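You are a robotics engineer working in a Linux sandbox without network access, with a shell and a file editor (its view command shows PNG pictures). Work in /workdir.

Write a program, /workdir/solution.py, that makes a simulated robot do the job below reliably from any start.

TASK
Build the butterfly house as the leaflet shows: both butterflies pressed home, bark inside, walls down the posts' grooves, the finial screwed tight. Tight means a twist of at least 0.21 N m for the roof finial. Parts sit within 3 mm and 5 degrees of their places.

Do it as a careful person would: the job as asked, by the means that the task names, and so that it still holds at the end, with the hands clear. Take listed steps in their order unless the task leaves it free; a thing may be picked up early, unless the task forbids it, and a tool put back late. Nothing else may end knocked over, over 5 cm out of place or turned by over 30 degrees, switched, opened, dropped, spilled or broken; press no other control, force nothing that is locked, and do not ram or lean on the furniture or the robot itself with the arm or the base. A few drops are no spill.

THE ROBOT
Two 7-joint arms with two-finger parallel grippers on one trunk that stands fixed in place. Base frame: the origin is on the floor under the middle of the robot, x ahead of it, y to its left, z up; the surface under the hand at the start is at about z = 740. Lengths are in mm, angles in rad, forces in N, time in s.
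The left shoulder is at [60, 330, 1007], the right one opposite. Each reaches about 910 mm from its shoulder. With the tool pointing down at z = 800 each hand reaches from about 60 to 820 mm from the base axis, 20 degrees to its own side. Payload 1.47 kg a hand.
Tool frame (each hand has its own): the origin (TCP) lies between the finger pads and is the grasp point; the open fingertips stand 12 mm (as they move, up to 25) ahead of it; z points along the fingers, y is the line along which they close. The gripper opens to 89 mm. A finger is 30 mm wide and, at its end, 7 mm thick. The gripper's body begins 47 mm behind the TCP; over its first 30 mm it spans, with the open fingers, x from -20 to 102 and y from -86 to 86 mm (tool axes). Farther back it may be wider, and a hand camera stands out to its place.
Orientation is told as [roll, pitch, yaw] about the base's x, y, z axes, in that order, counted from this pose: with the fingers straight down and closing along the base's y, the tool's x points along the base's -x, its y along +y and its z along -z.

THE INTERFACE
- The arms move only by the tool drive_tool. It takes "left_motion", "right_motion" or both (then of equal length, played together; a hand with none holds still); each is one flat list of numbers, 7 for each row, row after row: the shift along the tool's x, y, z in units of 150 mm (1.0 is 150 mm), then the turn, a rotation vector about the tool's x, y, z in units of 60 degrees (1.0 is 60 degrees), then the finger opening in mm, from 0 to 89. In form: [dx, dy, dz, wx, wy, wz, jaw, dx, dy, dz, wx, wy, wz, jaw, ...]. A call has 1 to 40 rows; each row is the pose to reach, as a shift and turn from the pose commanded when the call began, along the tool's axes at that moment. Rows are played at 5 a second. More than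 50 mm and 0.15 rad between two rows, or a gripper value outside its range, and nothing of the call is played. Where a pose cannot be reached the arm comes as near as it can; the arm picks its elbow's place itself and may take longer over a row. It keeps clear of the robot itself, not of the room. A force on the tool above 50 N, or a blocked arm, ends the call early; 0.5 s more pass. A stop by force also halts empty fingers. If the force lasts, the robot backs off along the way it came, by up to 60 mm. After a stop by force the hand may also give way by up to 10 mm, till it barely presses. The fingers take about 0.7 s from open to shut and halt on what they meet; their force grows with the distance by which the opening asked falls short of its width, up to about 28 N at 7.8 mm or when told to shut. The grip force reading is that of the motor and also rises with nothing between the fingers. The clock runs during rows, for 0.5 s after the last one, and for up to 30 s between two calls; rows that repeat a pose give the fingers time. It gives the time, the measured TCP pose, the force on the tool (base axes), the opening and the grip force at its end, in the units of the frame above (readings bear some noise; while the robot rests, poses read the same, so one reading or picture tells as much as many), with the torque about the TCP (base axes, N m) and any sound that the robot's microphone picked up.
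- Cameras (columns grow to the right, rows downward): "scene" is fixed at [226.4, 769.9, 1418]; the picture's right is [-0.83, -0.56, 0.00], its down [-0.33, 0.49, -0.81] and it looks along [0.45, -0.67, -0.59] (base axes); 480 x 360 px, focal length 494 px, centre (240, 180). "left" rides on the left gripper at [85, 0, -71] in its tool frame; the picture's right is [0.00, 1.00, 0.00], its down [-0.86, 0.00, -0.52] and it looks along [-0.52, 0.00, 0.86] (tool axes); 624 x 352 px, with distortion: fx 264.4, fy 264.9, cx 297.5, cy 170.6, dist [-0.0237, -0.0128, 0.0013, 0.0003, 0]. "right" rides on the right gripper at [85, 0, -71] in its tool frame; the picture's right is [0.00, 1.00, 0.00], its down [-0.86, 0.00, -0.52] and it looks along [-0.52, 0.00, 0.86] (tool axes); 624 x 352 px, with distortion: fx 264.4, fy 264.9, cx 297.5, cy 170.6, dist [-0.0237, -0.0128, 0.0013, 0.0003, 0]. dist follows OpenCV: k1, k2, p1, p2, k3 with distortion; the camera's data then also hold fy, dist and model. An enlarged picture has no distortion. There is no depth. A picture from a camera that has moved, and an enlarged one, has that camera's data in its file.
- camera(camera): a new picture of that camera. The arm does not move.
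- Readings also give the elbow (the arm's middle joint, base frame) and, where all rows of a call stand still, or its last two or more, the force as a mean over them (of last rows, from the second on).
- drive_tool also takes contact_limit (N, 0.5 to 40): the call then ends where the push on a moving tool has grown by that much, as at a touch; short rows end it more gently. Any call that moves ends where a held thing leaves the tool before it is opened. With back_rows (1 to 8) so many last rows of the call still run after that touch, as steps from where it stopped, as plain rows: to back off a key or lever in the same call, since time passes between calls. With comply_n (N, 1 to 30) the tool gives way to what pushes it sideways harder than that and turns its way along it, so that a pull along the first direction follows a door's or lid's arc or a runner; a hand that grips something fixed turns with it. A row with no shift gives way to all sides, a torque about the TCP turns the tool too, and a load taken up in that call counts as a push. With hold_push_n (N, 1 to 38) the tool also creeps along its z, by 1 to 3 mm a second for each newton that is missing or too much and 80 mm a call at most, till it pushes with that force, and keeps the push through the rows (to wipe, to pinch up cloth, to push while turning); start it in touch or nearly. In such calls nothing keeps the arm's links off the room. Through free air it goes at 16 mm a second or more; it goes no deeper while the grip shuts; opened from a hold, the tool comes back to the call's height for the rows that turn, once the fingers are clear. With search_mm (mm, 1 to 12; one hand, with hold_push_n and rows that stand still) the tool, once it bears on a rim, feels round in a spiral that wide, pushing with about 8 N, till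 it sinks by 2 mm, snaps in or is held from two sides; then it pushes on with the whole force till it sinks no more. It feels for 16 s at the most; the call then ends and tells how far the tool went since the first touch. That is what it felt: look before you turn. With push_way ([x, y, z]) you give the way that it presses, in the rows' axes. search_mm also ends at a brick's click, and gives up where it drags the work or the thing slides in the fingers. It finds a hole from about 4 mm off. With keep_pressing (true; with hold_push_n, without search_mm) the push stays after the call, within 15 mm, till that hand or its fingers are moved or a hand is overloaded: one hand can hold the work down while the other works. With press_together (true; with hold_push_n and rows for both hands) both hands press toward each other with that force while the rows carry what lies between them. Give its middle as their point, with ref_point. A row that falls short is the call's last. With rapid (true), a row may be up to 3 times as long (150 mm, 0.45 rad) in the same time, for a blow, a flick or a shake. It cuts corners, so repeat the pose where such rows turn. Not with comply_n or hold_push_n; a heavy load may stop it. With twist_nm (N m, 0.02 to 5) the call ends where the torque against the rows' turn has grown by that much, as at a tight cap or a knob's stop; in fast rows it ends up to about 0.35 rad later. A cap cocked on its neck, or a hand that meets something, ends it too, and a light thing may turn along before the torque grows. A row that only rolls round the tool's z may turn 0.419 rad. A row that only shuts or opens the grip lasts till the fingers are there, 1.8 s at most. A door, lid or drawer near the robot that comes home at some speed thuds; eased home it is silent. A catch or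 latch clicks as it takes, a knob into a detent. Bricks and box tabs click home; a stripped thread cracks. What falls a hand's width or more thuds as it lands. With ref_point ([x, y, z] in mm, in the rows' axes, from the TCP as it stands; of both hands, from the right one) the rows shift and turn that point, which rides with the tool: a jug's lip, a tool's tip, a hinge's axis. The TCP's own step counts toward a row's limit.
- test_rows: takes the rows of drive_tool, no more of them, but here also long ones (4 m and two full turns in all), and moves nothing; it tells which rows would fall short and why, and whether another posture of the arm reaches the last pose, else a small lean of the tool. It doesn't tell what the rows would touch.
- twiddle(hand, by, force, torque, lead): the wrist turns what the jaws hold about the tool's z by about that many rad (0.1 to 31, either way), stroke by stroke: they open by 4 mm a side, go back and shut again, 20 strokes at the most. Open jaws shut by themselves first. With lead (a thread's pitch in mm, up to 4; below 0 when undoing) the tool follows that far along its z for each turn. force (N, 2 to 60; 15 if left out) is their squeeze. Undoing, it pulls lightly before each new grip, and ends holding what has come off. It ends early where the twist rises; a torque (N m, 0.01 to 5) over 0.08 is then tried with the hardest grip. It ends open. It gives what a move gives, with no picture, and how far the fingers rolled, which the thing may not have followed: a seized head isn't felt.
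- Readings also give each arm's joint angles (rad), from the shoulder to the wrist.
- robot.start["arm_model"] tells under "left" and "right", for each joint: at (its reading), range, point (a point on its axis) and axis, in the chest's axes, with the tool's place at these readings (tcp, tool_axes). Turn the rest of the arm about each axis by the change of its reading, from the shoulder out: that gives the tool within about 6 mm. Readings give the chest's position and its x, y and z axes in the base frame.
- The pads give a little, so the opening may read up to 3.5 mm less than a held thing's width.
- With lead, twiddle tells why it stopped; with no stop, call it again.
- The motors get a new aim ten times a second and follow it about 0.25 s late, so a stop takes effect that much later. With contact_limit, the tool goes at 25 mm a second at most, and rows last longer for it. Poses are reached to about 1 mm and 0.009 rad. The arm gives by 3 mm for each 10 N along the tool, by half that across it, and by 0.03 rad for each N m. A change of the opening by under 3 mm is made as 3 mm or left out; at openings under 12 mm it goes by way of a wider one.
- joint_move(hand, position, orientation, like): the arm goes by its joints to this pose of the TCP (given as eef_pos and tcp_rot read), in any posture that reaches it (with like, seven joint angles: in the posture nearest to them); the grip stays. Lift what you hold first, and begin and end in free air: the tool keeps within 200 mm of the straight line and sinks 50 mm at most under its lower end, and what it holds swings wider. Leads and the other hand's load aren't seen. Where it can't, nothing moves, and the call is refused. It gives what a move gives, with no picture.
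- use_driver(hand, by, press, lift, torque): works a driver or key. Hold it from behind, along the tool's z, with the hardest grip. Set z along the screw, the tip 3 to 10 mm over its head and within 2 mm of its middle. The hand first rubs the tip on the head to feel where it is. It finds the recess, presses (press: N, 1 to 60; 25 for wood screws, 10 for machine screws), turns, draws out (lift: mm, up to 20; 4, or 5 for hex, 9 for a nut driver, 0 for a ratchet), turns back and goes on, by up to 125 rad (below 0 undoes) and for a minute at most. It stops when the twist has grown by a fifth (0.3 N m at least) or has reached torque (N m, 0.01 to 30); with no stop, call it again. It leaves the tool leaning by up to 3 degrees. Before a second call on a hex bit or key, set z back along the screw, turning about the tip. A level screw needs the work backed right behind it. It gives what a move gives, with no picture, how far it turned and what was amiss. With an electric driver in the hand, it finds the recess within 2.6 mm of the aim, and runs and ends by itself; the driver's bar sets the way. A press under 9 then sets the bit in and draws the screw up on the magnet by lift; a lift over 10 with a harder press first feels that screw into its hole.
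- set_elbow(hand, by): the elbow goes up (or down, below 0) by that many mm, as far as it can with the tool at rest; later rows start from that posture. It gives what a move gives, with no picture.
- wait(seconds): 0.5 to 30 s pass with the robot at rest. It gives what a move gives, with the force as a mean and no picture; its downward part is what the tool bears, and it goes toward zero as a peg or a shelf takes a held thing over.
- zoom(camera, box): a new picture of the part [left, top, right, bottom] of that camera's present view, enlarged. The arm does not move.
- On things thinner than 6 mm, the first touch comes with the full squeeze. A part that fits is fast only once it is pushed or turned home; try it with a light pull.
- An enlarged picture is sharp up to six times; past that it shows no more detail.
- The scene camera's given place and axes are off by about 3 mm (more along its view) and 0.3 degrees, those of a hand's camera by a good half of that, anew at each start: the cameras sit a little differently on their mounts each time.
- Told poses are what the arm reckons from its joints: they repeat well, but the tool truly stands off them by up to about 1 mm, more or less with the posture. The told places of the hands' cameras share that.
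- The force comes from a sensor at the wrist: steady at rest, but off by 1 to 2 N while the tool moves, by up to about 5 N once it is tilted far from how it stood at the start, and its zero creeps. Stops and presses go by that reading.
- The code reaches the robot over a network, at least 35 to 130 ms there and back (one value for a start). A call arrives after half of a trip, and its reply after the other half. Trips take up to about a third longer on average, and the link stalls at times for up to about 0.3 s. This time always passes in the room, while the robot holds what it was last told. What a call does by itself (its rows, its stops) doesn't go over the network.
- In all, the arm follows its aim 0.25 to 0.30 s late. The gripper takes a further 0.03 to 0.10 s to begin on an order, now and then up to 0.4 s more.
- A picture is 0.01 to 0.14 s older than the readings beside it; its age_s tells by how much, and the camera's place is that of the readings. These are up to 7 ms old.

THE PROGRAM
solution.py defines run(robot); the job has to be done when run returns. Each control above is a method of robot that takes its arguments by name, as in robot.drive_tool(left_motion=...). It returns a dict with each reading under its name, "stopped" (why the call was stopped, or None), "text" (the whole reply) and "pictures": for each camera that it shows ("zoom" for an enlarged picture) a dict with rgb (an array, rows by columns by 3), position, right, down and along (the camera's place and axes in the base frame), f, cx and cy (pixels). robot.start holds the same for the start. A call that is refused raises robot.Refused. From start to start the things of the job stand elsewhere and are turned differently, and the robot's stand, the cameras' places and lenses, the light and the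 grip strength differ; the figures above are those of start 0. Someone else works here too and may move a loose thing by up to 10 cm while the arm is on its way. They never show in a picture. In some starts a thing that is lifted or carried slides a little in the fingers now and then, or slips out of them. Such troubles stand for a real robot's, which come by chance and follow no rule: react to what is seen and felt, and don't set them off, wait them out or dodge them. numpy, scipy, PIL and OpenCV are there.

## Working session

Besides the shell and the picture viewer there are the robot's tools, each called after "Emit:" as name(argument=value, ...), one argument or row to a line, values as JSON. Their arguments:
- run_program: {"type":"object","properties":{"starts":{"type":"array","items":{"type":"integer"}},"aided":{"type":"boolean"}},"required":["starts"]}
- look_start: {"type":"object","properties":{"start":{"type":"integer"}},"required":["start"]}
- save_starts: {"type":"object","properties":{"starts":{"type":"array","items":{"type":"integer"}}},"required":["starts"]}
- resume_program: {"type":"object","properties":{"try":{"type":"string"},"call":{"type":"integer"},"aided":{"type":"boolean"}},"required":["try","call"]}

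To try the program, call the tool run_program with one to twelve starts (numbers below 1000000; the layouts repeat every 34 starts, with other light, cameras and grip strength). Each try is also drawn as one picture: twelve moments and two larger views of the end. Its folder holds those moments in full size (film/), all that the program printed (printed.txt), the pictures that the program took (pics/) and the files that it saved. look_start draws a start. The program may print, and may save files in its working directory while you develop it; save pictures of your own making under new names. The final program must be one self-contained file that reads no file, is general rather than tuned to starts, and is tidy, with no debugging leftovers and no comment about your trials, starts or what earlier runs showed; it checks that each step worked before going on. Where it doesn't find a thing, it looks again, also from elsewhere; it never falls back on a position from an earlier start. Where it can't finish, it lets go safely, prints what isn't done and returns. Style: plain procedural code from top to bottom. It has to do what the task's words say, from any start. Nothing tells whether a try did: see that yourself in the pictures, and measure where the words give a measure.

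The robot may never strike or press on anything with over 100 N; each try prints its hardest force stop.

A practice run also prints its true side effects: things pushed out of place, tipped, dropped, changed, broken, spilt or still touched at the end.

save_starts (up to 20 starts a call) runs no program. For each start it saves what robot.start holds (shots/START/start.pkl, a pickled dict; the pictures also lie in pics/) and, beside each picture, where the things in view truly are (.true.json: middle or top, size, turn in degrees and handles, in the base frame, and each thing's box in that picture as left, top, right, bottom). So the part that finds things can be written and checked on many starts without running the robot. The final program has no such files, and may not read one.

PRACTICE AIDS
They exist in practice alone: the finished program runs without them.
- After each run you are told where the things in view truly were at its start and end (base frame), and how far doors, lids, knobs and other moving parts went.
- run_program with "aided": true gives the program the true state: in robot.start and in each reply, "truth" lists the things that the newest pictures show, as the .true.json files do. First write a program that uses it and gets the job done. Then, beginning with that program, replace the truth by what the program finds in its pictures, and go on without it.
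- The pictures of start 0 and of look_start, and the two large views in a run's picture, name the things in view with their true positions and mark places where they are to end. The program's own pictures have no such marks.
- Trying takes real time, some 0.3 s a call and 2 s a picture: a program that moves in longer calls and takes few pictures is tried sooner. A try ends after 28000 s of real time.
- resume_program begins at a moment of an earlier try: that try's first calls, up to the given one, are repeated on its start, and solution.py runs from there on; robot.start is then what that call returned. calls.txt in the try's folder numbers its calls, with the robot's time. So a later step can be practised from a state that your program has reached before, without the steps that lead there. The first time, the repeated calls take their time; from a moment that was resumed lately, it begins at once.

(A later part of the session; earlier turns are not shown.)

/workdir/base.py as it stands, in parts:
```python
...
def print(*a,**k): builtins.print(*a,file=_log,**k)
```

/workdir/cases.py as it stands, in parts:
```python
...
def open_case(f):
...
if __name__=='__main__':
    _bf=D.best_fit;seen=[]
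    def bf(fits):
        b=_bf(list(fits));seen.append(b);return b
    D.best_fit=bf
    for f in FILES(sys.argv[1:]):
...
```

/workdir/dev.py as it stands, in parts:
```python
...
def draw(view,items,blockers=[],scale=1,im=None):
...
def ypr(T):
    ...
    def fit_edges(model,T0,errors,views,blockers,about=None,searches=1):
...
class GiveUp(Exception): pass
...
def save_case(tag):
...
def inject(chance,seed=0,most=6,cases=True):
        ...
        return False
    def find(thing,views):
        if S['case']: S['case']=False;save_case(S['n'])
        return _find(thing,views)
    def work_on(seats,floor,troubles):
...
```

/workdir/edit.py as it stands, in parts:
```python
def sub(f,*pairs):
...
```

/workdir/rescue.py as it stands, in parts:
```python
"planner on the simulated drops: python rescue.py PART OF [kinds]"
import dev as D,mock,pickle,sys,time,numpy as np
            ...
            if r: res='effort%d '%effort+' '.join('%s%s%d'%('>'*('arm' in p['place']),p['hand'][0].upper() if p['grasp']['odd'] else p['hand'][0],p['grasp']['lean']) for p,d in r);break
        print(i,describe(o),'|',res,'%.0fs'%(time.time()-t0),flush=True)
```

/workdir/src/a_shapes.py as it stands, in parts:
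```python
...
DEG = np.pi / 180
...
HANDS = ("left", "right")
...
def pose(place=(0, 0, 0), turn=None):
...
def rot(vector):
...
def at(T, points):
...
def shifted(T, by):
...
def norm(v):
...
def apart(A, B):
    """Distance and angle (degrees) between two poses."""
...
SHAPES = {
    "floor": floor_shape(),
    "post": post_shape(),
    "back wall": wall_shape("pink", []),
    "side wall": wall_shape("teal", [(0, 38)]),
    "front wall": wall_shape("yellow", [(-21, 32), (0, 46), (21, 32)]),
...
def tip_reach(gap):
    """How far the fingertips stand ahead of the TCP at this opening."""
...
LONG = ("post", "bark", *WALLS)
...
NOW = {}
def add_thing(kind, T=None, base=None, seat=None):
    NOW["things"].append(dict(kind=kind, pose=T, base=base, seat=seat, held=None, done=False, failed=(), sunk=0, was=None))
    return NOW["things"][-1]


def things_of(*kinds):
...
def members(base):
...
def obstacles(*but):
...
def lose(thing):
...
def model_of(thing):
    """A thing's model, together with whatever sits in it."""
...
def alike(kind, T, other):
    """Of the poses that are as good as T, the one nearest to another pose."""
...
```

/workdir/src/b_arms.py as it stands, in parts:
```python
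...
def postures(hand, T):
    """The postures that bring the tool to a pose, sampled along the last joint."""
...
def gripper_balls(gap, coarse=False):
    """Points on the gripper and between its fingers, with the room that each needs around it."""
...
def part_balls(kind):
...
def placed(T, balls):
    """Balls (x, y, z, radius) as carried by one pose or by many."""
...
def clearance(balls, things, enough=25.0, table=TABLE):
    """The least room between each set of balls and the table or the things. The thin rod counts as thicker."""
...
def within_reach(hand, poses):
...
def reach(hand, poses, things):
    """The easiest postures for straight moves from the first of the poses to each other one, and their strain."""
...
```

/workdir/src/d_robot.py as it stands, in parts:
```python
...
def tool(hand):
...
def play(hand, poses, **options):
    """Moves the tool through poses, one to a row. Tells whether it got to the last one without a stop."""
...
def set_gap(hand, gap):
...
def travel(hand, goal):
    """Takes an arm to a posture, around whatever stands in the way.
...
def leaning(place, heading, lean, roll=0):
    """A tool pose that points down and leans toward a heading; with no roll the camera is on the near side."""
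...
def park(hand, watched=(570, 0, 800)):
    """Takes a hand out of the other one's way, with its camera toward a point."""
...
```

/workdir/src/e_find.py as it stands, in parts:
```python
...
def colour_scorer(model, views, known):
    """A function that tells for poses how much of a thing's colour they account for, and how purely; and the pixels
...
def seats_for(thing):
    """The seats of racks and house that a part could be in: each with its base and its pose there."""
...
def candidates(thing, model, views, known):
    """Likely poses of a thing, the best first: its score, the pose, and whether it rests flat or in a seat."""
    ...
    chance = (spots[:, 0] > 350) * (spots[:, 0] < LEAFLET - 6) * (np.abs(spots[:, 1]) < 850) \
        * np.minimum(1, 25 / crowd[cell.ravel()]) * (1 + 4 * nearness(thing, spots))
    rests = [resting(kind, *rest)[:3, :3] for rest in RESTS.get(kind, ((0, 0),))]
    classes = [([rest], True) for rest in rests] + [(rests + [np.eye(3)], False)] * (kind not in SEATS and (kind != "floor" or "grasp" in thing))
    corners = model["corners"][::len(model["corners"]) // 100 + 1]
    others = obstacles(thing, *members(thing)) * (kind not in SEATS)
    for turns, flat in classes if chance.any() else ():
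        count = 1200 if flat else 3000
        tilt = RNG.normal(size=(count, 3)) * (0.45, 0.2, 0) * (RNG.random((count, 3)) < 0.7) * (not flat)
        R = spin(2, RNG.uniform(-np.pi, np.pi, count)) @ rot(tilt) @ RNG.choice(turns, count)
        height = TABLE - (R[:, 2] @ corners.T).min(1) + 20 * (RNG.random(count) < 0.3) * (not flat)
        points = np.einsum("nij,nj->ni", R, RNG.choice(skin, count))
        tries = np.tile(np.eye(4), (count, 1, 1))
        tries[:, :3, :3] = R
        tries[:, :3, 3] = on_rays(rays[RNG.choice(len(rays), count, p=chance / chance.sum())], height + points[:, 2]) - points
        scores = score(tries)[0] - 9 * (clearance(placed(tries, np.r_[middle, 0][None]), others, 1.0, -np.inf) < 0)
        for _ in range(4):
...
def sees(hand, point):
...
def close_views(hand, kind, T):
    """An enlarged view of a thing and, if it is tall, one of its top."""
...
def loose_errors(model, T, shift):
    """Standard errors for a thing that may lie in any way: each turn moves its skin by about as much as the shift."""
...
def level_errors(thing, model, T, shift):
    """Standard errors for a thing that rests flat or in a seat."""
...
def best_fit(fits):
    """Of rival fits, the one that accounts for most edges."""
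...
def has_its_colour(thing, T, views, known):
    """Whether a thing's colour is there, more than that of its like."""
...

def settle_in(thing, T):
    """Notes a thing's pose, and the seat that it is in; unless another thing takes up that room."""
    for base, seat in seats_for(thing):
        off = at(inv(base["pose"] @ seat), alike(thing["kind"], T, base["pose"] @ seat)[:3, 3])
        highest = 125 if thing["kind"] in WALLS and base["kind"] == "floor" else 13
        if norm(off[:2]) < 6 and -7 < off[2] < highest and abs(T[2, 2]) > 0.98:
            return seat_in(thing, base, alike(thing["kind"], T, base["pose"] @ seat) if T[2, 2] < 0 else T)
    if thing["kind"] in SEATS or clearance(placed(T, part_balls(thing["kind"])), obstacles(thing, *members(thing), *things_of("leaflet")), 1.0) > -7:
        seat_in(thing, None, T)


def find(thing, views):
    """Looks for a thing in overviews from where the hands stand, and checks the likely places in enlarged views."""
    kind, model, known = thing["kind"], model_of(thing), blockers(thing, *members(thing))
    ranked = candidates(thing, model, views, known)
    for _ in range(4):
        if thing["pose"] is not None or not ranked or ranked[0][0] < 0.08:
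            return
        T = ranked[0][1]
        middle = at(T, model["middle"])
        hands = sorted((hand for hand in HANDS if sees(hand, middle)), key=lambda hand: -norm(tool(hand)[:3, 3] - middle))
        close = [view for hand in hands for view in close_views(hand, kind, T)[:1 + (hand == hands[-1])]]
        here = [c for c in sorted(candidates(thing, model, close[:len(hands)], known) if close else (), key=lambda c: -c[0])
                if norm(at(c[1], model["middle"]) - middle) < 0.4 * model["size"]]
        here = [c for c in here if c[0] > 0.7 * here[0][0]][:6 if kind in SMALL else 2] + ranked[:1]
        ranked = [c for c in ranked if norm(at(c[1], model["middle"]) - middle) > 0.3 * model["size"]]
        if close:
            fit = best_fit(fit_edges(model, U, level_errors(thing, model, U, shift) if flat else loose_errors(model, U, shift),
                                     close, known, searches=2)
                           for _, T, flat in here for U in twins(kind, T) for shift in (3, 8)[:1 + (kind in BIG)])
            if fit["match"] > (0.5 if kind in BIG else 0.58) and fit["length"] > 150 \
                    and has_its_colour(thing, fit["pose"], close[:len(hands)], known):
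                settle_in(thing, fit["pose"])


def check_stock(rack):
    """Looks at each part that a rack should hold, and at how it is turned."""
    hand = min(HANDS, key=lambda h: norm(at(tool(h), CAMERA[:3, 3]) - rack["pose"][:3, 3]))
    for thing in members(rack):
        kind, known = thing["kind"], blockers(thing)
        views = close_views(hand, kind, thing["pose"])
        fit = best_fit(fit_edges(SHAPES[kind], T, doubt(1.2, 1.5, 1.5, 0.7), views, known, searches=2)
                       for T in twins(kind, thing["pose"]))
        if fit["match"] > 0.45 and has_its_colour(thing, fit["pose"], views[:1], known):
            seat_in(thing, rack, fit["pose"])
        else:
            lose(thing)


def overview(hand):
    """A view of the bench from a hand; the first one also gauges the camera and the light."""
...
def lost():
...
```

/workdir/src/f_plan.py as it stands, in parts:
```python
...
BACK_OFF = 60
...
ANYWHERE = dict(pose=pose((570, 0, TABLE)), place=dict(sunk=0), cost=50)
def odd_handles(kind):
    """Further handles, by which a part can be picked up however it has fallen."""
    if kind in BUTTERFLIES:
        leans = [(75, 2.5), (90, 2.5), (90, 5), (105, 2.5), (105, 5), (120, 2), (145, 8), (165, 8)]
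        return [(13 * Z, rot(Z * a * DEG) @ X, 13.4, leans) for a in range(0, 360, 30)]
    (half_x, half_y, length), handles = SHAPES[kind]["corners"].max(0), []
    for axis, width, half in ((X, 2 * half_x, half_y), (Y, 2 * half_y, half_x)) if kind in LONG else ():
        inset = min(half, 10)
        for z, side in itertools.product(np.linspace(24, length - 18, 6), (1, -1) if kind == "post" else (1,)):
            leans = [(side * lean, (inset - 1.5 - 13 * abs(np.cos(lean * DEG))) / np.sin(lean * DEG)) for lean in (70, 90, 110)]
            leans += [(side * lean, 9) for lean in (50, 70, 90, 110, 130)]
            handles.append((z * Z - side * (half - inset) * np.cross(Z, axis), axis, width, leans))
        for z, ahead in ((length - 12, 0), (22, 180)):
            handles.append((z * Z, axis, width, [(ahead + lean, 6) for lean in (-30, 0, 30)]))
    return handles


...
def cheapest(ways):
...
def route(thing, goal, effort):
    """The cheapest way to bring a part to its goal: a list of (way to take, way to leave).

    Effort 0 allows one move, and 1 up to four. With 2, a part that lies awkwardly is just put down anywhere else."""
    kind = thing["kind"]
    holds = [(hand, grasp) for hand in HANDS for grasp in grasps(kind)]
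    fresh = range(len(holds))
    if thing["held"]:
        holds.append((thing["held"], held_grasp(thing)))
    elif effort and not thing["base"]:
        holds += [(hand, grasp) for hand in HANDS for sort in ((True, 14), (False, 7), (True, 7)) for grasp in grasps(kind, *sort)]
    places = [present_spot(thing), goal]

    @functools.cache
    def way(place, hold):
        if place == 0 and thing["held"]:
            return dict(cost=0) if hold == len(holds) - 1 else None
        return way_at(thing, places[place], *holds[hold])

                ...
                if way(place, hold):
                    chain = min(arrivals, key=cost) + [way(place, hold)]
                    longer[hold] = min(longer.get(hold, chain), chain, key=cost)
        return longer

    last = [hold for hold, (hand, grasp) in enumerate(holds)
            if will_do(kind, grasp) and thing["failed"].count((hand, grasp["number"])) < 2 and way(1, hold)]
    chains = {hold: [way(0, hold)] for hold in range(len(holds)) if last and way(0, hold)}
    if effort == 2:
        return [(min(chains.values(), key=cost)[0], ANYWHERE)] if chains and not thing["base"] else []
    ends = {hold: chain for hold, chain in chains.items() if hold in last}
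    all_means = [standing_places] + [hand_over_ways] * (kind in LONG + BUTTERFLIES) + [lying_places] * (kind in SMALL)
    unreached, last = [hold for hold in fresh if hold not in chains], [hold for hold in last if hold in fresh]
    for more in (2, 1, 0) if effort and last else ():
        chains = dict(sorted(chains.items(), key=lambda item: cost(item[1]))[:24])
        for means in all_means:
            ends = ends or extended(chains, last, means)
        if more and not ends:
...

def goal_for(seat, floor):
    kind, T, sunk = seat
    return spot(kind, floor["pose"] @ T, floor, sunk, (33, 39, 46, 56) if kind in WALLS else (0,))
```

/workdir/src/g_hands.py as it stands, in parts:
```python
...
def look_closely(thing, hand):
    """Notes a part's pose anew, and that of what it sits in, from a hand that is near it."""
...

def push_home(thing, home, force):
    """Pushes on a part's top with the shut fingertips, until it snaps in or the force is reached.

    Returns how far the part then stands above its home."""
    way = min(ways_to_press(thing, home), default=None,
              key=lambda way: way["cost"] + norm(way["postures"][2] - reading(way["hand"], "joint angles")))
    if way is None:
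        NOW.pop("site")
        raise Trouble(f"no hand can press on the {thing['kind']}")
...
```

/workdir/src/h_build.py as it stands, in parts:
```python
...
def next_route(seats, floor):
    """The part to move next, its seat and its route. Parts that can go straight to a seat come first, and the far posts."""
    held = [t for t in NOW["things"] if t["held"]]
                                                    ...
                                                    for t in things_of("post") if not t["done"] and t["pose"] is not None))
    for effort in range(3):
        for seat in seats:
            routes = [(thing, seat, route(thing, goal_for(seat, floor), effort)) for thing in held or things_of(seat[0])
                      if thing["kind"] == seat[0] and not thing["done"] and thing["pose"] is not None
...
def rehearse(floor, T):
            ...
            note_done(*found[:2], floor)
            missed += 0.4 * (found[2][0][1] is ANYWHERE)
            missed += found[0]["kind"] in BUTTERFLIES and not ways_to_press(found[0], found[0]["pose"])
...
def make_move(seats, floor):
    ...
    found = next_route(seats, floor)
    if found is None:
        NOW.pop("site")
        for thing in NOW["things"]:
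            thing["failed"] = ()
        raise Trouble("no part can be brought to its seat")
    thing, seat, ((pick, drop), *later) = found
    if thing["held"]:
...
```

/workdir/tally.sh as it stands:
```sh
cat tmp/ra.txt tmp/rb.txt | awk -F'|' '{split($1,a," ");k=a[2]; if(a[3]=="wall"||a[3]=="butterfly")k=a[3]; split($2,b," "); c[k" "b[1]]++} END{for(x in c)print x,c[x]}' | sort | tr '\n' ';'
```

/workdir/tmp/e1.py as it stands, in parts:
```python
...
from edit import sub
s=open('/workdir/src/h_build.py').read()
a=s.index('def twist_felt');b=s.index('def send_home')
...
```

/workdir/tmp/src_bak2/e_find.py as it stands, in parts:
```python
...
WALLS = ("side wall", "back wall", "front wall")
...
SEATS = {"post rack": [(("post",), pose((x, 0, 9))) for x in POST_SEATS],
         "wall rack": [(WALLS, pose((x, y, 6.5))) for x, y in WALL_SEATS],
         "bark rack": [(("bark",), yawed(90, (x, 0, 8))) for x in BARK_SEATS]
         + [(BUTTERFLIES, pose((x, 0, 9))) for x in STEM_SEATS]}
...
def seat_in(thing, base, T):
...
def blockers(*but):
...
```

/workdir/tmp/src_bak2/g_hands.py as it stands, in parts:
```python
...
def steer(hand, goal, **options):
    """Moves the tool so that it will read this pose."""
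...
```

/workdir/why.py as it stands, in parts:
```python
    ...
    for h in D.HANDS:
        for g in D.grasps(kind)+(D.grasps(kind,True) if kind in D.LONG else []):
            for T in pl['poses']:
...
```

```bash
cd /workdir && python - <<'E'
from edit import sub
sub('f_plan.py',
'''for a in range(0, 360, 30)]
    (half_x''','''for a in range(0, 360, 15)]
    (half_x''',
'''    Effort 0 allows one move, and 1 up to four. With 2, a part that lies awkwardly is just put down anywhere else."""''',
'''    Effort 0 allows one move, 1 up to four, and 2 odd grasps as well. With 3 the part is just put down anywhere else."""''',
'''    elif effort and not thing["base"]:
''','''    elif effort > 1 and not thing["base"]:
''',
'''    if effort == 2:
''','''    if effort == 3:
''',
'''def goal_for(seat, floor):''','''def way_to_drag(thing):
    """How shut fingertips can drag a part, by its top, to where it has more room: the hand, its poses and its postures."""
    kind, T, others = thing["kind"], thing["pose"], obstacles(thing)
    skin, balls, middle = at(T, SHAPES[kind]["skin"]), placed(T, part_balls(kind)), at(T, SHAPES[kind]["middle"])
    shifts = np.array([length * rot(Z * heading * DEG) @ X for heading in range(0, 360, 15) for length in (45, 70, 100)])
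    rooms = clearance(balls + np.multiply.outer(np.linspace(0, 1, 7), np.c_[shifts, 0 * shifts[:, 0]])[:, :, None], others, 55.0, -np.inf)
    merit = rooms[-1] - norm(middle + shifts - (middle + shifts).clip((500, -350, 0), (680, 350, 2000))) / 3 - norm(shifts) / 10
    merit[(rooms.min(0) < np.minimum(rooms[0], 0) - 1.5) | (middle[0] + shifts[:, 0] < 445)] = -np.inf
    low_end = T[:3, 2] * SHAPES[kind]["size"] * (kind in LONG) * (-0.3 if T[2, 2] > 0 else 0.3)
    points = [np.r_[p[:2], skin[norm((skin - p)[:, :2]) < 14, 2].max()] for p in (middle, middle + low_end, middle - low_end)]
    for by, point in itertools.product(shifts[np.argsort(-merit)[:min(12, np.isfinite(merit).sum())]], points):
        ways = []
        for heading, lean, hand in itertools.product(range(0, 360, 30), (0, 25), HANDS):
            U = leaning(point, heading, lean, 180) @ pose((0, 0, -tip_reach(0)))
            path = [U, shifted(U, BACK_OFF * Z), shifted(U, by / 2), shifted(U, by), shifted(U, by + BACK_OFF * Z)]
            if within_reach(hand, path) and clearance(placed(np.array(path), gripper_balls(0, True)), others, 2.0, -np.inf).min() > 0:
                if arm := reach(hand, path, others):
                    ways.append(dict(hand=hand, pose=U, by=by, postures=arm[0], cost=arm[1] + lean / 10))
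        if ways:
            return cheapest(ways)
    return None


def goal_for(seat, floor):''')
sub('g_hands.py',
'''def push_home(thing, home, force):''','''def drag(thing, way):
    """Drags a part over the table with the shut fingertips."""
    hand = way["hand"]
    park(OTHER[hand], way["pose"][:3, 3])
    set_gap(hand, 0)
    travel(hand, way["postures"][1])
    before = thing["pose"]
    look_closely(thing, hand)
    if apart(before, thing["pose"])[0] < 8:
        steer(hand, shifted(way["pose"], 12 * Z), contact_limit=4)
        steer(hand, shifted(way["pose"], -6 * Z), speed=8, contact_limit=2)
        play(hand, [shifted(NOW["aim"][hand], way["by"] * k) for k in np.linspace(-0.2, 1, 20).clip(0)],
             hold_push_n=4, push_way=(-tool(hand)[2, :3]).tolist())
        steer(hand, shifted(tool(hand), BACK_OFF * Z), speed=60)
        thing.update(pose=shifted(before, way["by"]), drags=thing["drags"] + 1)
        lose(thing)


def push_home(thing, home, force):''')
sub('a_shapes.py','failed=(), sunk=0, was=None))','failed=(), sunk=0, drags=0, was=None))')
sub('h_build.py',
'''    for effort in range(3):
        for seat in seats:
            routes = [(thing, seat, route(thing, goal_for(seat, floor), effort)) for''','''    for effort in range(4):
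        for seat in seats:
            routes = [(thing, seat, route(thing, goal_for(seat, floor), effort), effort) for''',
'''    """The part to move next, its seat and its route. Parts that can go straight to a seat come first, and the far posts."""''',
'''    """The part to move next, its seat, its route and the effort. Easy routes come first, and the far posts."""''',
'''missed += 0.4 * (found[2][0][1] is ANYWHERE)''','''missed += 0.2 * max(0, found[3] - 1)''',
'''    if found is None:
        NOW.pop("site")
''','''    if found is None:
        for thing in things_of(*(seat[0] for seat in seats)) * (not any(map(load, HANDS))):
            if thing["pose"] is not None and not thing["base"] and thing["drags"] < 4 and (way := way_to_drag(thing)):
                return drag(thing, way)
        NOW.pop("site")
''',
'''    thing, seat, ((pick, drop), *later) = found''','''    thing, _, ((pick, drop), *later), _ = found''')
s=open('rescue.py').read()
s=s.replace("for effort in range(3):","for effort in range(4):").replace("""        print(i,""","""        if res=='NONE':
            w=D.way_to_drag(th);res='NONE' if not w else 'drag %s %s'%(w['hand'],w['by'].round())
            if w: pickle.dump((i,w['by']),open('/workdir/tmp/drag_%d.pkl'%i,'wb'))
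        print(i,""")
open('rescue.py','w').write(s)
E
rm -f tmp/drag_*.pkl; export OMP_NUM_THREADS=1; (python rescue.py 0 2  > tmp/ra.txt & python rescue.py 1 2 > tmp/rb.txt; wait); bash tally.sh; echo; cat tmp/ra.txt tmp/rb.txt | grep -E "NONE|drag|effort3" | sort -k2,3 
```

```text
bark NONE 1;bark drag 5;bark effort0 7;bark effort1 9;bark effort2 3;butterfly NONE 1;butterfly drag 7;butterfly effort1 24;butterfly effort2 9;cup drag 2;cup effort0 5;cup effort1 5;finial NONE 1;finial drag 1;finial effort0 8;finial effort1 17;finial effort2 1;post drag 2;post effort0 7;post effort1 27;post effort2 6;roof drag 7;roof effort0 17;wall drag 4;wall effort0 8;wall effort1 12;wall effort2 17;wall effort3 3;
181 back wall [757, 478, 762] tilt 100 | effort3 l70 3s
91 bark [476, 99, 755] tilt 90 | drag left [-23. -39.   0.] 3s
48 bark [507, 66, 765] tilt 90 | drag right [ 12. -43.   0.] 5s
90 bark [557, -94, 757] tilt 90 | drag right [ 35. -61.   0.] 9s
196 bark [577, -81, 765] tilt 90 | drag right [ 23. -39.   0.] 4s
153 bark [581, 152, 757] tilt 101 | NONE 12s
112 bark [637, -34, 755] tilt 90 | drag right [61. 35.  0.] 6s
46 blue butterfly [577, -215, 750] tilt 76 | drag right [ 50. -87.   0.] 2s
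87 blue butterfly [517, -138, 789] tilt 176 | NONE 3s
109 cup [537, -78, 755] tilt 90 | drag right [ -0. -70.   0.] 4s
148 cup [562, -54, 755] tilt 90 | drag right [ 23. -39.   0.] 8s
103 finial [516, -79, 762] tilt 63 | drag right [100.   0.   0.] 2s
233 finial [599, 113, 754] tilt 90 | NONE 7s
142 front wall [696, 430, 763] tilt 90 | effort3 l90 5s
77 front wall [664, 323, 761] tilt 93 | effort3 l90 6s
149 orange butterfly [426, -203, 754] tilt 71 | drag right [26. 97.  0.] 2s
2 orange butterfly [541, -147, 766] tilt 90 | drag right [87. 50.  0.] 3s
22 orange butterfly [546, -424, 752] tilt 73 | drag right [ 49. -49.   0.] 2s
23 orange butterfly [508, -127, 761] tilt 51 | drag right [ 71. -71.   0.] 2s
43 orange butterfly [548, -356, 752] tilt 73 | drag right [ 87. -50.   0.] 3s
44 orange butterfly [571, -38, 752] tilt 75 | drag right [-39. -23.   0.] 2s
221 post [474, 25, 785] tilt 83 | drag right [71. 71.  0.] 7s
114 post [606, 63, 770] tilt 90 | drag right [ 71. -71.   0.] 13s
183 roof [490, -64, 776] tilt 135 | drag right [-43. -12.   0.] 2s
57 roof [550, -132, 791] tilt 121 | drag right [100.   0.   0.] 2s
122 roof [576, -269, 776] tilt 135 | drag right [45.  0.  0.] 1s
101 roof [582, -108, 776] tilt 135 | drag right [ 87. -50.   0.] 1s
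37 roof [595, -305, 779] tilt 140 | drag right [87. 50.  0.] 2s
124 roof [642, -206, 776] tilt 135 | drag right [-23. -39.   0.] 1s
18 roof [691, -166, 776] tilt 135 | drag right [ 0. 45.  0.] 2s
222 side wall [523, 149, 761] tilt 82 | drag left [43. 12.  0.] 8s
224 side wall [839, 190, 762] tilt 97 | drag left [-87. -50.   0.] 2s
33 side wall [603, -201, 762] tilt 90 | drag right [ -0. -45.   0.] 3s
97 side wall [638, 81, 796] tilt 90 | drag left [ -0. -45.   0.] 3s
```

```bash
cd /workdir && sed -i 's/(D.grasps(kind,True) if kind in D.LONG else \[\])/D.grasps(kind,True)+D.grasps(kind,True,7)/' why.py && OMP_NUM_THREADS=1 python why.py 149 22 43 44 46 153 233 33 97 224; cat tmp/ra.txt tmp/rb.txt | grep -E "wall|bark|post" | grep effort2| sort -k2,3
```

```text
149 orange butterfly [426, -203, 754] tilt 71 up [-0.63  0.71  0.32] {'table': 478, 'up': 760, 'far': 370, 'things': 8} last 8 [(np.float64(-0.1), 75, 13.4), (np.float64(-0.1), 75, 13.4)] [(32, 'bark rack'), (47, 'bark')]
22 orange butterfly [546, -424, 752] tilt 73 up [0.94 0.19 0.3 ] {'far': 620, 'up': 744, 'table': 244, 'things': 8} last 12 [(np.float64(-3.4), 80, 33.5), (np.float64(-3.4), 80, 33.5)] [(0, 'bark rack'), (57, 'blue butterfly')]
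43 orange butterfly [548, -356, 752] tilt 73 up [0.94 0.19 0.3 ] {'far': 600, 'up': 744, 'table': 264, 'things': 8} last 12 [(np.float64(-1.8), 80, 33.5), (np.float64(-1.8), 80, 33.5)] [(2, 'bark rack'), (39, 'blue butterfly')]
44 orange butterfly [571, -38, 752] tilt 75 up [0.   0.97 0.26] {'far': 550, 'things': 36, 'table': 290, 'up': 740} last 12 [(np.float64(-0.7), 75, 13.4), (np.float64(-0.7), 75, 13.4)] [(1, 'floor'), (24, 'roof')]
46 blue butterfly [577, -215, 750] tilt 76 up [ 0.   -0.97  0.24] {'up': 732, 'far': 290, 'things': 20, 'table': 574} last 12 [(np.float64(-3.7), 75, 13.4), (np.float64(-3.7), 75, 13.4)] [(9, 'roof'), (14, 'bark rack')]
153 bark [581, 152, 757] tilt 101 up [-0.02  0.98 -0.2 ] {'table': 945, 'up': 900, 'far': 1320, 'things': 459} last 7 [(np.float64(-3.5), 110, np.float64(40.0)), (np.float64(-3.5), 110, np.float64(40.0))] [(1, 'floor'), (3, 'wall rack')]
233 finial [599, 113, 754] tilt 90 up [ 0.88 -0.47 -0.  ] {'table': 100, 'up': 140, 'things': 24, 'far': 36} last 2 [(np.float64(-4.8), 90, 28.6), (np.float64(-4.8), 90, 28.6)] [(2, 'floor'), (20, 'post')]
33 side wall [603, -201, 762] tilt 90 up [-0.49 -0.87  0.  ] {'far': 548, 'up': 864, 'table': 376} last 17 [(np.float64(-2.8), 110, np.float64(80.0)), (np.float64(-2.8), 110, np.float64(80.0))] [(6, 'roof'), (11, 'floor')]
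97 side wall [638, 81, 796] tilt 90 up [-0.87 -0.5  -0.  ] {'far': 450, 'up': 860, 'table': 54, 'things': 423, 'arm': 1} last 17 [(np.float64(-1.1), 130, np.float64(6.0)), (np.float64(-2.1), 130, np.float64(6.0))] [(0, 'floor'), (0, 'post')]
224 side wall [839, 190, 762] tilt 97 up [-0.25 -0.96 -0.12] {'far': 852, 'up': 708, 'table': 228} last 18 [(np.float64(-12.2), 130, np.float64(6.0)), (np.float64(-12.2), 130, np.float64(6.0))] [(-10, 'leaflet'), (6, 'wall rack')]
203 back wall [498, 41, 780] tilt 90 | effort2 L50 l10 7s
226 back wall [803, 315, 763] tilt 90 | effort2 L90 >r10 2s
55 back wall [833, 380, 760] tilt 100 | effort2 L130 >r10 1s
76 back wall [806, 225, 755] tilt 94 | effort2 L110 >r0 3s
98 back wall [790, 157, 759] tilt 103 | effort2 L130 >r10 4s
154 bark [490, -90, 745] tilt 90 | effort2 R70 r35 5s
173 bark [514, 97, 765] tilt 90 | effort2 R110 >l35 4s
26 bark [517, -43, 765] tilt 90 | effort2 R110 >l35 3s
15 front wall [602, 101, 834] tilt 7 | effort2 R30 >l90 >r10 3s
182 front wall [490, 244, 763] tilt 90 | effort2 R90 >l0 3s
56 front wall [434, 228, 753] tilt 88 | effort2 L70 >r0 4s
99 front wall [626, 233, 780] tilt 90 | effort2 L50 l0 2s
31 post [494, -10, 770] tilt 90 | effort2 L90 >r0 5s
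10 post [580, 194, 750] tilt 90 | effort2 L90 l0 4s
158 post [581, 150, 770] tilt 90 | effort2 L90 >r0 3s
177 post [584, 148, 770] tilt 90 | effort2 L90 >r0 3s
155 post [593, 172, 764] tilt 100 | effort2 L90 l0 3s
218 post [655, 179, 750] tilt 90 | effort2 l90 l0 3s
118 side wall [613, 166, 813] tilt 11 | effort2 R50 l0 4s
139 side wall [635, 253, 778] tilt 119 | effort2 L130 >r0 5s
160 side wall [794, 75, 743] tilt 90 | effort2 L110 >r0 2s
179 side wall [665, 217, 780] tilt 90 | effort2 L90 l0 3s
180 side wall [671, 200, 754] tilt 81 | effort2 L90 >r0 2s
223 side wall [775, 62, 780] tilt 90 | effort2 R30 >l90 >r10 2s
54 side wall [744, 233, 814] tilt 45 | effort2 L50 l0 2s
75 side wall [665, 244, 777] tilt 90 | effort2 R130 >l0 3s
```

```bash
cd /workdir && cp -r src tmp/src_bak8 && export OMP_NUM_THREADS=1; (python cases.py start1/ start15 start28 start29 > tmp/ca.txt 2>&1 & python cases.py start30 start31 start33 start7 > tmp/cb.txt 2>&1; wait); cat tmp/ca.txt tmp/cb.txt | cut -c1-190
```

```text
026/1_1 cup ([571, -129, 754], 0) err 0.8 tilt 1 (m0.71 l1578 e1) 5s
026/1_2 bark ([592, -61, 803], 0) err 1.1 tilt 0 (m0.81 l4324 e1) 3s
026/1_3 bark ([492, 53, 755], 98) err 1.5 tilt 98 (m0.64 l2923 e10) (m0.78 l3228 e1) 5s
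026/15_1 orange butterfly ([554, -612, 752], 73) err 2.2 tilt 73 (m0.80 l1440 e2) 3s
026/15_2 post ([451, 181, 750], 90) err 0.6 tilt 90 (m0.88 l4291 e1) 7s
026/15_3 back wall ([469, -118, 791], 99) err 10.9 tilt 87 (m0.70 l2731 e11) 4s
026/28_1 cup ([863, -42, 754], 0) err 1.2 tilt 0 (m0.82 l1701 e1) 4s
026/28_2 bark ([-185, -387, 8], 90) NOT FOUND (m0.25 l2607 e1030) (m0.26 l1822 e1028) 5s
026/28_3 post ([543, -58, 767], 101) err 1.4 tilt 102 (m0.96 l2980 e1) 9s
026/28_4 side wall ([682, 187, 811], 47) NOT FOUND (m0.53 l3492 e22) 4s
026/28_5 back wall ([566, 419, 743], 90) err 1.5 tilt 90 (m0.89 l1869 e1) 2s
026/29_1 floor ([591, 3, 862], 0) err 0.8 tilt 0 (m0.92 l4192 e1) 4s
026/29_2 orange butterfly ([681, -287, 752], 80) err 2.5 tilt 80 (m0.76 l1245 e3) 3s
026/29_3 blue butterfly ([441, -551, 752], 80) err 1.1 tilt 80 (m0.74 l1347 e1) 3s
026/30_1 cup ([514, -99, 754], 0) err 3.2 tilt 1 (m0.78 l1134 e3) 5s
026/30_2 blue butterfly ([427, -76, 752], 73) NOT FOUND (m0.44 l2309 e3) (m0.35 l973 e152) 6s
026/30_3 side wall ([494, 154, 763], 90) err 2.2 tilt 90 (m0.87 l2202 e2) 4s
026/31_1 blue butterfly ([454, -331, 752], 73) err 4.8 tilt 73 (m0.74 l1261 e5) 3s
026/31_2 bark ([614, -121, 758], 90) NOT FOUND (m0.49 l2925 e2) (m0.22 l4158 e65) 5s
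026/33_1 bark ([459, -175, 759], 103) err 1.9 tilt 103 (m0.80 l3132 e2) 3s
026/33_2 post ([600, 418, 750], 90) err 2.2 tilt 89 (m0.94 l5648 e2) 5s
026/33_3 post ([600, 418, 750], 90) NOT FOUND (m0.39 l3687 e245) (m0.10 l1277 e101) (m0.19 l2073 e261) (m0.16 l1313 e120) 19s
026/7_1 blue butterfly ([674, 13, 752], 73) err 2.9 tilt 73 (m0.70 l2246 e3) 5s
026/7_2 bark ([586, -94, 802], 0) err 1.2 tilt 0 (m0.72 l4402 e1) 4s
026/7_3 post ([492, 266, 829], 0) NOT FOUND (m0.36 l3757 e105) (m0.31 l1478 e123) (m0.50 l1742 e9) (m0.37 l2777 e117) 18s
```

```bash
cd /workdir && cat > caseview.py <<'E'
"overlay of the best fit in a case: python caseview.py 31_2 ..."
import dev as D,cases as C,sys,numpy as np,cv2,glob
rows=[]
for a in sys.argv[1:]:
    s,n=a.split('_');f=sorted(glob.glob(f'/workdir/runs/*_start{s}/case_{n}.pkl'))[0];r=C.open_case(f);views=[D.overview(h) for h in D.HANDS];got=[]
    _f=D.fit_edges
    def fe(model,T0,e,v,b,about=None,searches=1):
        x=_f(model,T0,e,v,b,about,searches);got.append((x,model,v,b));return x
    D.fit_edges=fe
    for th in D.lost(): D.find(th,views,*([0] if D.find.__code__.co_argcount>2 else []))
    D.fit_edges=_f
    x,model,v,b=max(got,key=lambda g:g[0]['match']*(g[0]['length']>500));print(a,'%.2f'%x['match'],D.ypr(x['pose']).round(),len(v))
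    ims=[D.draw(w,[(model,x['pose'])],b) for w in v[:2]];rows.append(np.hstack(ims+[ims[0]*0]*(2-len(ims))))
cv2.imwrite('/workdir/tmp/a.png',np.vstack(rows))
E
OMP_NUM_THREADS=1 python caseview.py 31_2 30_2 7_3 15_3
```

```text
31_2 0.56 [667. -91. 744. -61.   1.  89.] 3
30_2 0.67 [416. -53. 744.  84. -71.  28.] 2
7_3 0.79 [ 486.  266.  740. -165.   -2.   -1.] 2
15_3 0.74 [ 469. -195.  775.  -97.  -85.   10.] 3
```

View /workdir/tmp/a.png

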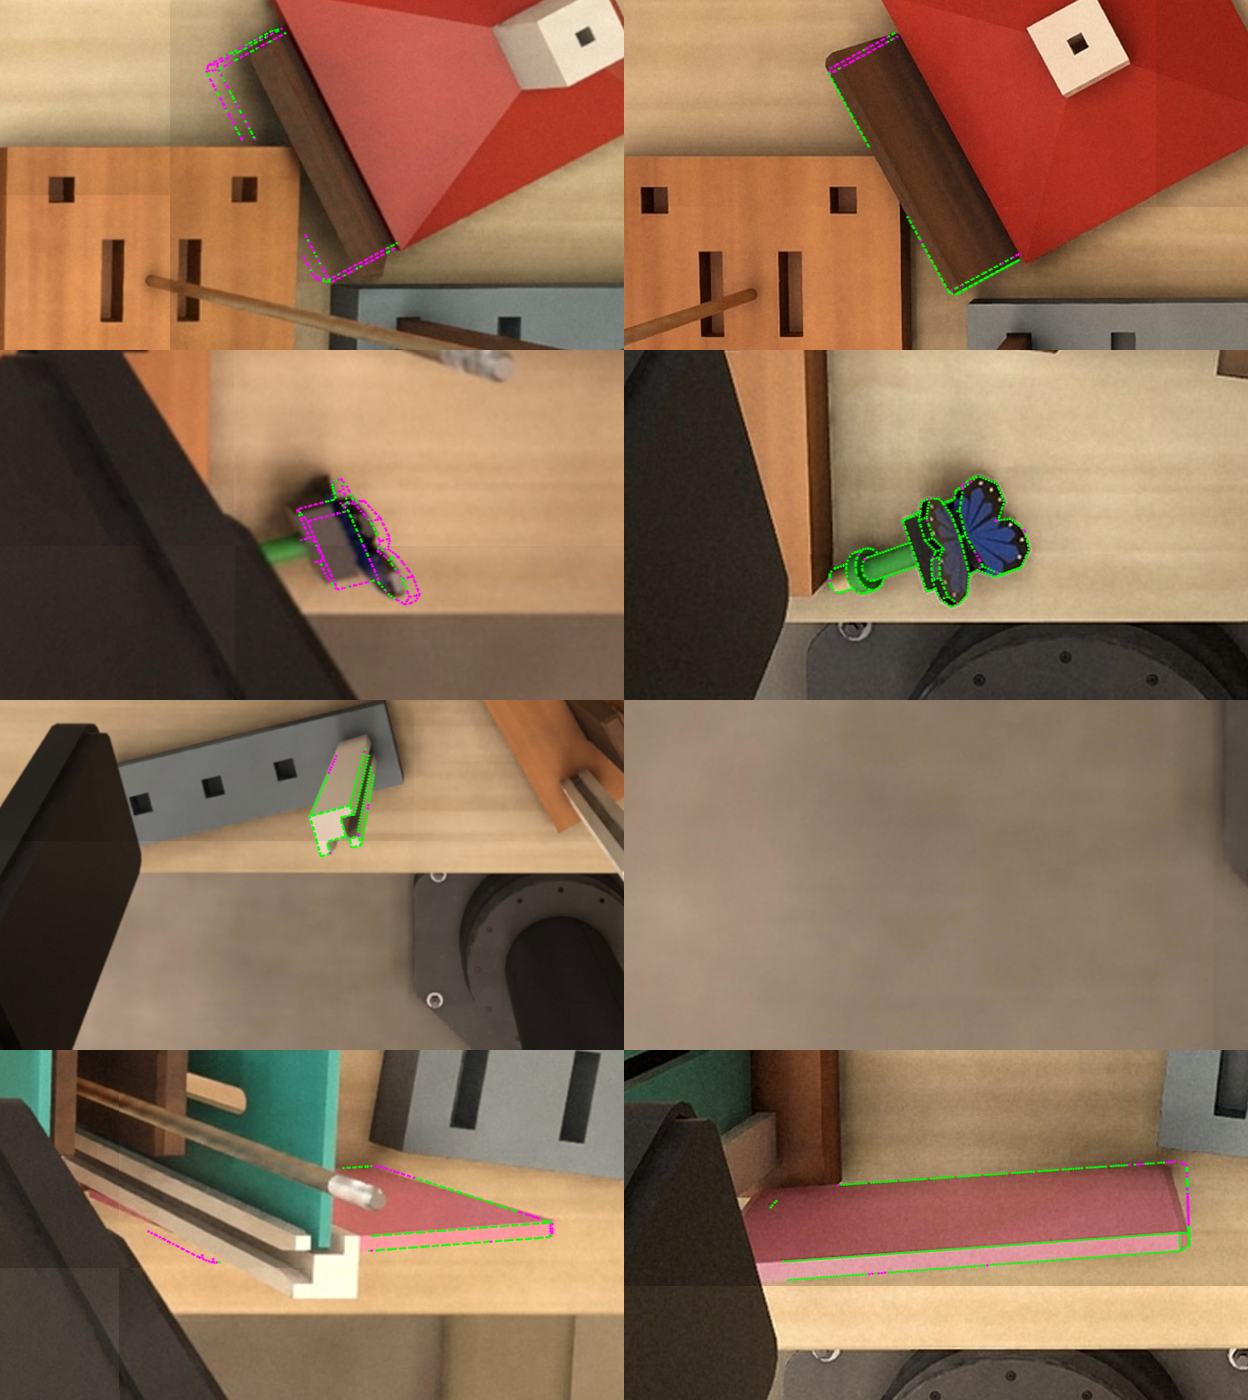

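```bash
cd /workdir && python - <<'E'
from edit import sub
s=open('src/e_find.py').read()
a=s.index('def settle_in(thing, T):');b=s.index('def check_stock(rack):')
s=s[:a]+'''def base_at(thing, T):
    """The rack or house in whose seat a part is at this pose, or None."""
    for base, seat in seats_for(thing):
        off = at(inv(base["pose"] @ seat), alike(thing["kind"], T, base["pose"] @ seat)[:3, 3])
        highest = 125 if thing["kind"] in WALLS and base["kind"] == "floor" else 13
        if norm(off[:2]) < 6 and -7 < off[2] < highest and abs(T[2, 2]) > 0.98:
            return base
    return None


def settle_in(thing, T):
    """Notes a thing's pose, and the seat that it is in."""
    base = base_at(thing, T)
    seat_in(thing, base, alike(thing["kind"], T, base["pose"]) if base and T[2, 2] < 0 else T)


def fit_at(thing, model, T, flat, shift, views, known):
    """Fits a thing near a pose. A fit that floats in the air or sticks in another thing counts for less."""
    errors = level_errors(thing, model, T, shift) if flat else loose_errors(model, T, shift)
    fit = dict(fit_edges(model, T, errors, views, known, searches=2), flat=flat)
    if thing["kind"] not in SEATS and not base_at(thing, fit["pose"]):
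        others = obstacles(thing, *members(thing), *things_of("leaflet"))
        fit["match"] -= 0.025 * max(0, abs(clearance(placed(fit["pose"], part_balls(thing["kind"])), others)) - 4)
    return fit


def fit_spot(thing, model, guess, views, cameras, known):
    """The best fit of a thing about a guessed pose. The less convincing that is, the more poses are tried."""
    kind, middle, fits = thing["kind"], at(guess[1], model["middle"]), []
    for count in (6 if kind in SMALL else 2, 8, 8):
        here = [c for c in candidates(thing, model, views[:cameras], known)
                if norm(at(c[1], model["middle"]) - middle) < 0.4 * model["size"]]
        if fits:
            rivals = [(T, flat, 3 if flat else 6) for _, T, flat in here[:count] + [c for c in here if base_at(thing, c[1])][:2]]
        else:
            rivals = [(U, flat, shift) for _, T, flat in [c for c in here if c[0] > 0.7 * here[0][0]][:count] + [guess]
                      for U in twins(kind, T) for shift in (3, 8)[:1 + (kind in BIG)]]
        fits += [fit_at(thing, model, *rival, views, known) for rival in rivals]
        best = best_fit(fits)
        if best["match"] < 0.8:
            fits += [fit_at(thing, model, U, best["flat"], 3, views, known) for U in twins(kind, best["pose"])]
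            fits += [fit_at(thing, model, best["pose"], False, shift, views, known) for shift in (2, 4, 6) if kind not in BIG]
        if not (0.3 < best_fit(fits)["match"] < 0.75) or kind in SEATS:
            break
    return best_fit(fits)


def find(thing, views, leniency):
    """Looks for a thing in overviews from where the hands stand, and checks the likely places in enlarged views."""
    kind, model, known = thing["kind"], model_of(thing), blockers(thing, *members(thing))
    ranked = candidates(thing, model, views, known)
    for _ in range(4):
        if thing["pose"] is not None or not ranked or ranked[0][0] < 0.08:
            return
        guess, middle = ranked[0], at(ranked[0][1], model["middle"])
        ranked = [c for c in ranked if norm(at(c[1], model["middle"]) - middle) > 0.3 * model["size"]]
        hands = sorted((hand for hand in HANDS if sees(hand, middle)), key=lambda hand: -norm(tool(hand)[:3, 3] - middle))
        close = [view for hand in hands for view in close_views(hand, kind, guess[1])[:1 + (hand == hands[-1])]]
        if close:
            fit = fit_spot(thing, model, guess, close, len(hands), known)
            if fit["match"] > (0.5 if kind in BIG else 0.68 - leniency) and fit["length"] > 150 \\
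                    and has_its_colour(thing, fit["pose"], close[:len(hands)], known):
                settle_in(thing, fit["pose"])


'''+s[b:]
open('src/e_find.py','w').write(s)
sub('e_find.py','find(thing, views)\n                if','find(thing, views, 0.03 * number)\n                if',
'* (0.45, 0.2, 0) *','* (0.5, 0.45, 0) *')
s=open('dev.py').read()
s=s.replace("""    def find(thing,views):
        if S['case']: S['case']=False;save_case(S['n'])
        return _find(thing,views)""","""    def find(thing,views,*a):
        if S['case']: S['case']=False;save_case(S['n'])
        return _find(thing,views,*a)""")
open('dev.py','w').write(s)
s=open('cases.py').read()
s=s.replace("""    _bf=D.best_fit;seen=[]
    def bf(fits):
        b=_bf(list(fits));seen.append(b);return b
    D.best_fit=bf""","""    _bf=D.fit_spot;seen=[]
    def bf(*a):
        b=_bf(*a);seen.append(b);return b
    D.fit_spot=bf;D.RNG=np.random.default_rng(int(os.environ.get('SEED',0)))""")
open('cases.py','w').write(s)
E
cat > allcases.sh <<'E'
export OMP_NUM_THREADS=1; (python cases.py start1/ start15 start28 start29 start30 > tmp/ca.txt 2>&1 & python cases.py start31 start33 start7 > tmp/cb.txt 2>&1; wait); cat tmp/ca.txt tmp/cb.txt | cut -c1-190
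E
bash allcases.sh
```

```text
026/1_1 cup ([571, -129, 754], 0) err 2.1 tilt 1 (m0.72 l1581 e2) 13s
026/1_2 bark ([592, -61, 803], 0) err 1.1 tilt 0 (m0.81 l4336 e1) 4s
026/1_3 bark ([492, 53, 755], 98) err 2.0 tilt 98 (m0.78 l3240 e2) 4s
026/15_1 orange butterfly ([554, -612, 752], 73) err 3.5 tilt 73 (m0.81 l1428 e3) 4s
026/15_2 post ([451, 181, 750], 90) err 0.7 tilt 90 (m0.88 l4288 e1) 7s
026/15_3 back wall ([469, -118, 791], 99) err 1.8 tilt 99 (m0.87 l2904 e2) 6s
026/28_1 cup ([863, -42, 754], 0) err 1.3 tilt 0 (m0.81 l1704 e1) 6s
026/28_2 bark ([-185, -387, 8], 90) NOT FOUND (m0.37 l1722 e1030) (m0.43 l2310 e1020) (m0.52 l2187 e1017) 33s
026/28_3 post ([543, -58, 767], 101) err 12.0 tilt 78 (m0.87 l4287 e12) 8s
026/28_4 side wall ([682, 187, 811], 47) err 1.6 tilt 47 (m0.78 l3359 e2) 13s
026/28_5 back wall ([566, 419, 743], 90) err 1.4 tilt 90 (m0.89 l1854 e1) 2s
026/29_1 floor ([591, 3, 862], 0) err 0.9 tilt 0 (m0.92 l4197 e1) 4s
026/29_2 orange butterfly ([681, -287, 752], 80) err 2.6 tilt 80 (m0.76 l1254 e3) 3s
026/29_3 blue butterfly ([441, -551, 752], 80) err 1.3 tilt 80 (m0.74 l1349 e1) 7s
026/30_1 cup ([514, -99, 754], 0) err 3.6 tilt 1 (m0.78 l1143 e4) 4s
026/30_2 blue butterfly ([427, -76, 752], 73) err 2.9 tilt 73 (m0.75 l2209 e3) 11s
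026/30_3 side wall ([494, 154, 763], 90) err 4.4 tilt 90 (m0.83 l3003 e4) 4s
026/31_1 blue butterfly ([454, -331, 752], 73) err 5.0 tilt 73 (m0.74 l1267 e5) 9s
026/31_2 bark ([614, -121, 758], 90) err 1.9 tilt 90 (m0.75 l2256 e2) 5s
026/33_1 bark ([459, -175, 759], 103) err 2.2 tilt 103 (m0.78 l3180 e2) 5s
026/33_2 post ([600, 418, 750], 90) err 15.3 tilt 94 (m0.76 l5363 e15) 8s
026/33_3 post ([600, 418, 750], 90) err 244.9 tilt 83 (m0.76 l6595 e245) 15s
026/7_1 blue butterfly ([674, 13, 752], 73) err 2.9 tilt 73 (m0.70 l2246 e3) 18s
026/7_2 bark ([586, -94, 802], 0) err 1.2 tilt 0 (m0.72 l4400 e1) 12s
026/7_3 post ([492, 266, 829], 0) err 97.6 tilt 94 (m0.75 l5605 e98) 18s
```

```bash
cd /workdir && cat > caseview.py <<'E'
"overlay of the best fit in a case: python caseview.py 31_2 ..."
import dev as D,cases as C,sys,numpy as np,cv2,glob
rows=[]
for a in sys.argv[1:]:
    s,n=a.split('_');f=sorted(glob.glob(f'/workdir/runs/*_start{s}/case_{n}.pkl'))[0];r=C.open_case(f);views=[D.overview(h) for h in D.HANDS];got=[]
    _f=D.fit_spot
    def fe(th,model,guess,v,cams,b):
        x=_f(th,model,guess,v,cams,b);got.append((x,model,v,b));print(a,'m%.2f guess %.2f'%(x['match'],guess[0]),D.ypr(x['pose']).round(),'colour',np.round(D.colour_scorer(model,v[:cams],b)[0](x['pose'][None]),2).ravel());return x
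    D.fit_spot=fe
    for th in D.lost(): D.find(th,views,0)
    D.fit_spot=_f
    x,model,v,b=max(got,key=lambda g:g[0]['match']*(g[0]['length']>500))
    ims=[D.draw(w,[(model,x['pose'])],b) for w in v[:2]];rows.append(np.hstack(ims+[ims[0]*0]*(2-len(ims))))
cv2.imwrite('/workdir/tmp/a.png',np.vstack(rows))
E
OMP_NUM_THREADS=1 python caseview.py 28_3 33_2 33_3 7_3
```

```text
28_3 m0.97 guess 0.91 [ 503.    8.  786. -151.    9. -102.] colour [0.68 0.76]
33_2 m0.93 guess 0.61 [602. 496. 753.  18. -86.  70.] colour [0.93 0.89]
33_3 m0.75 guess 0.18 [ 438.  327.  798.  180.  -23. -107.] colour [0.07 0.09]
7_3 m0.22 guess 0.32 [406. 305. 765.  68.   0.  90.] colour [0.03 0.06]
7_3 m0.26 guess 0.31 [ 500.  263.  759. -162.   15.    8.] colour [0.47 0.54]
7_3 m0.80 guess 0.26 [ 495.  264.  750. -164.    0.    0.] colour [0.33 0.67]
```

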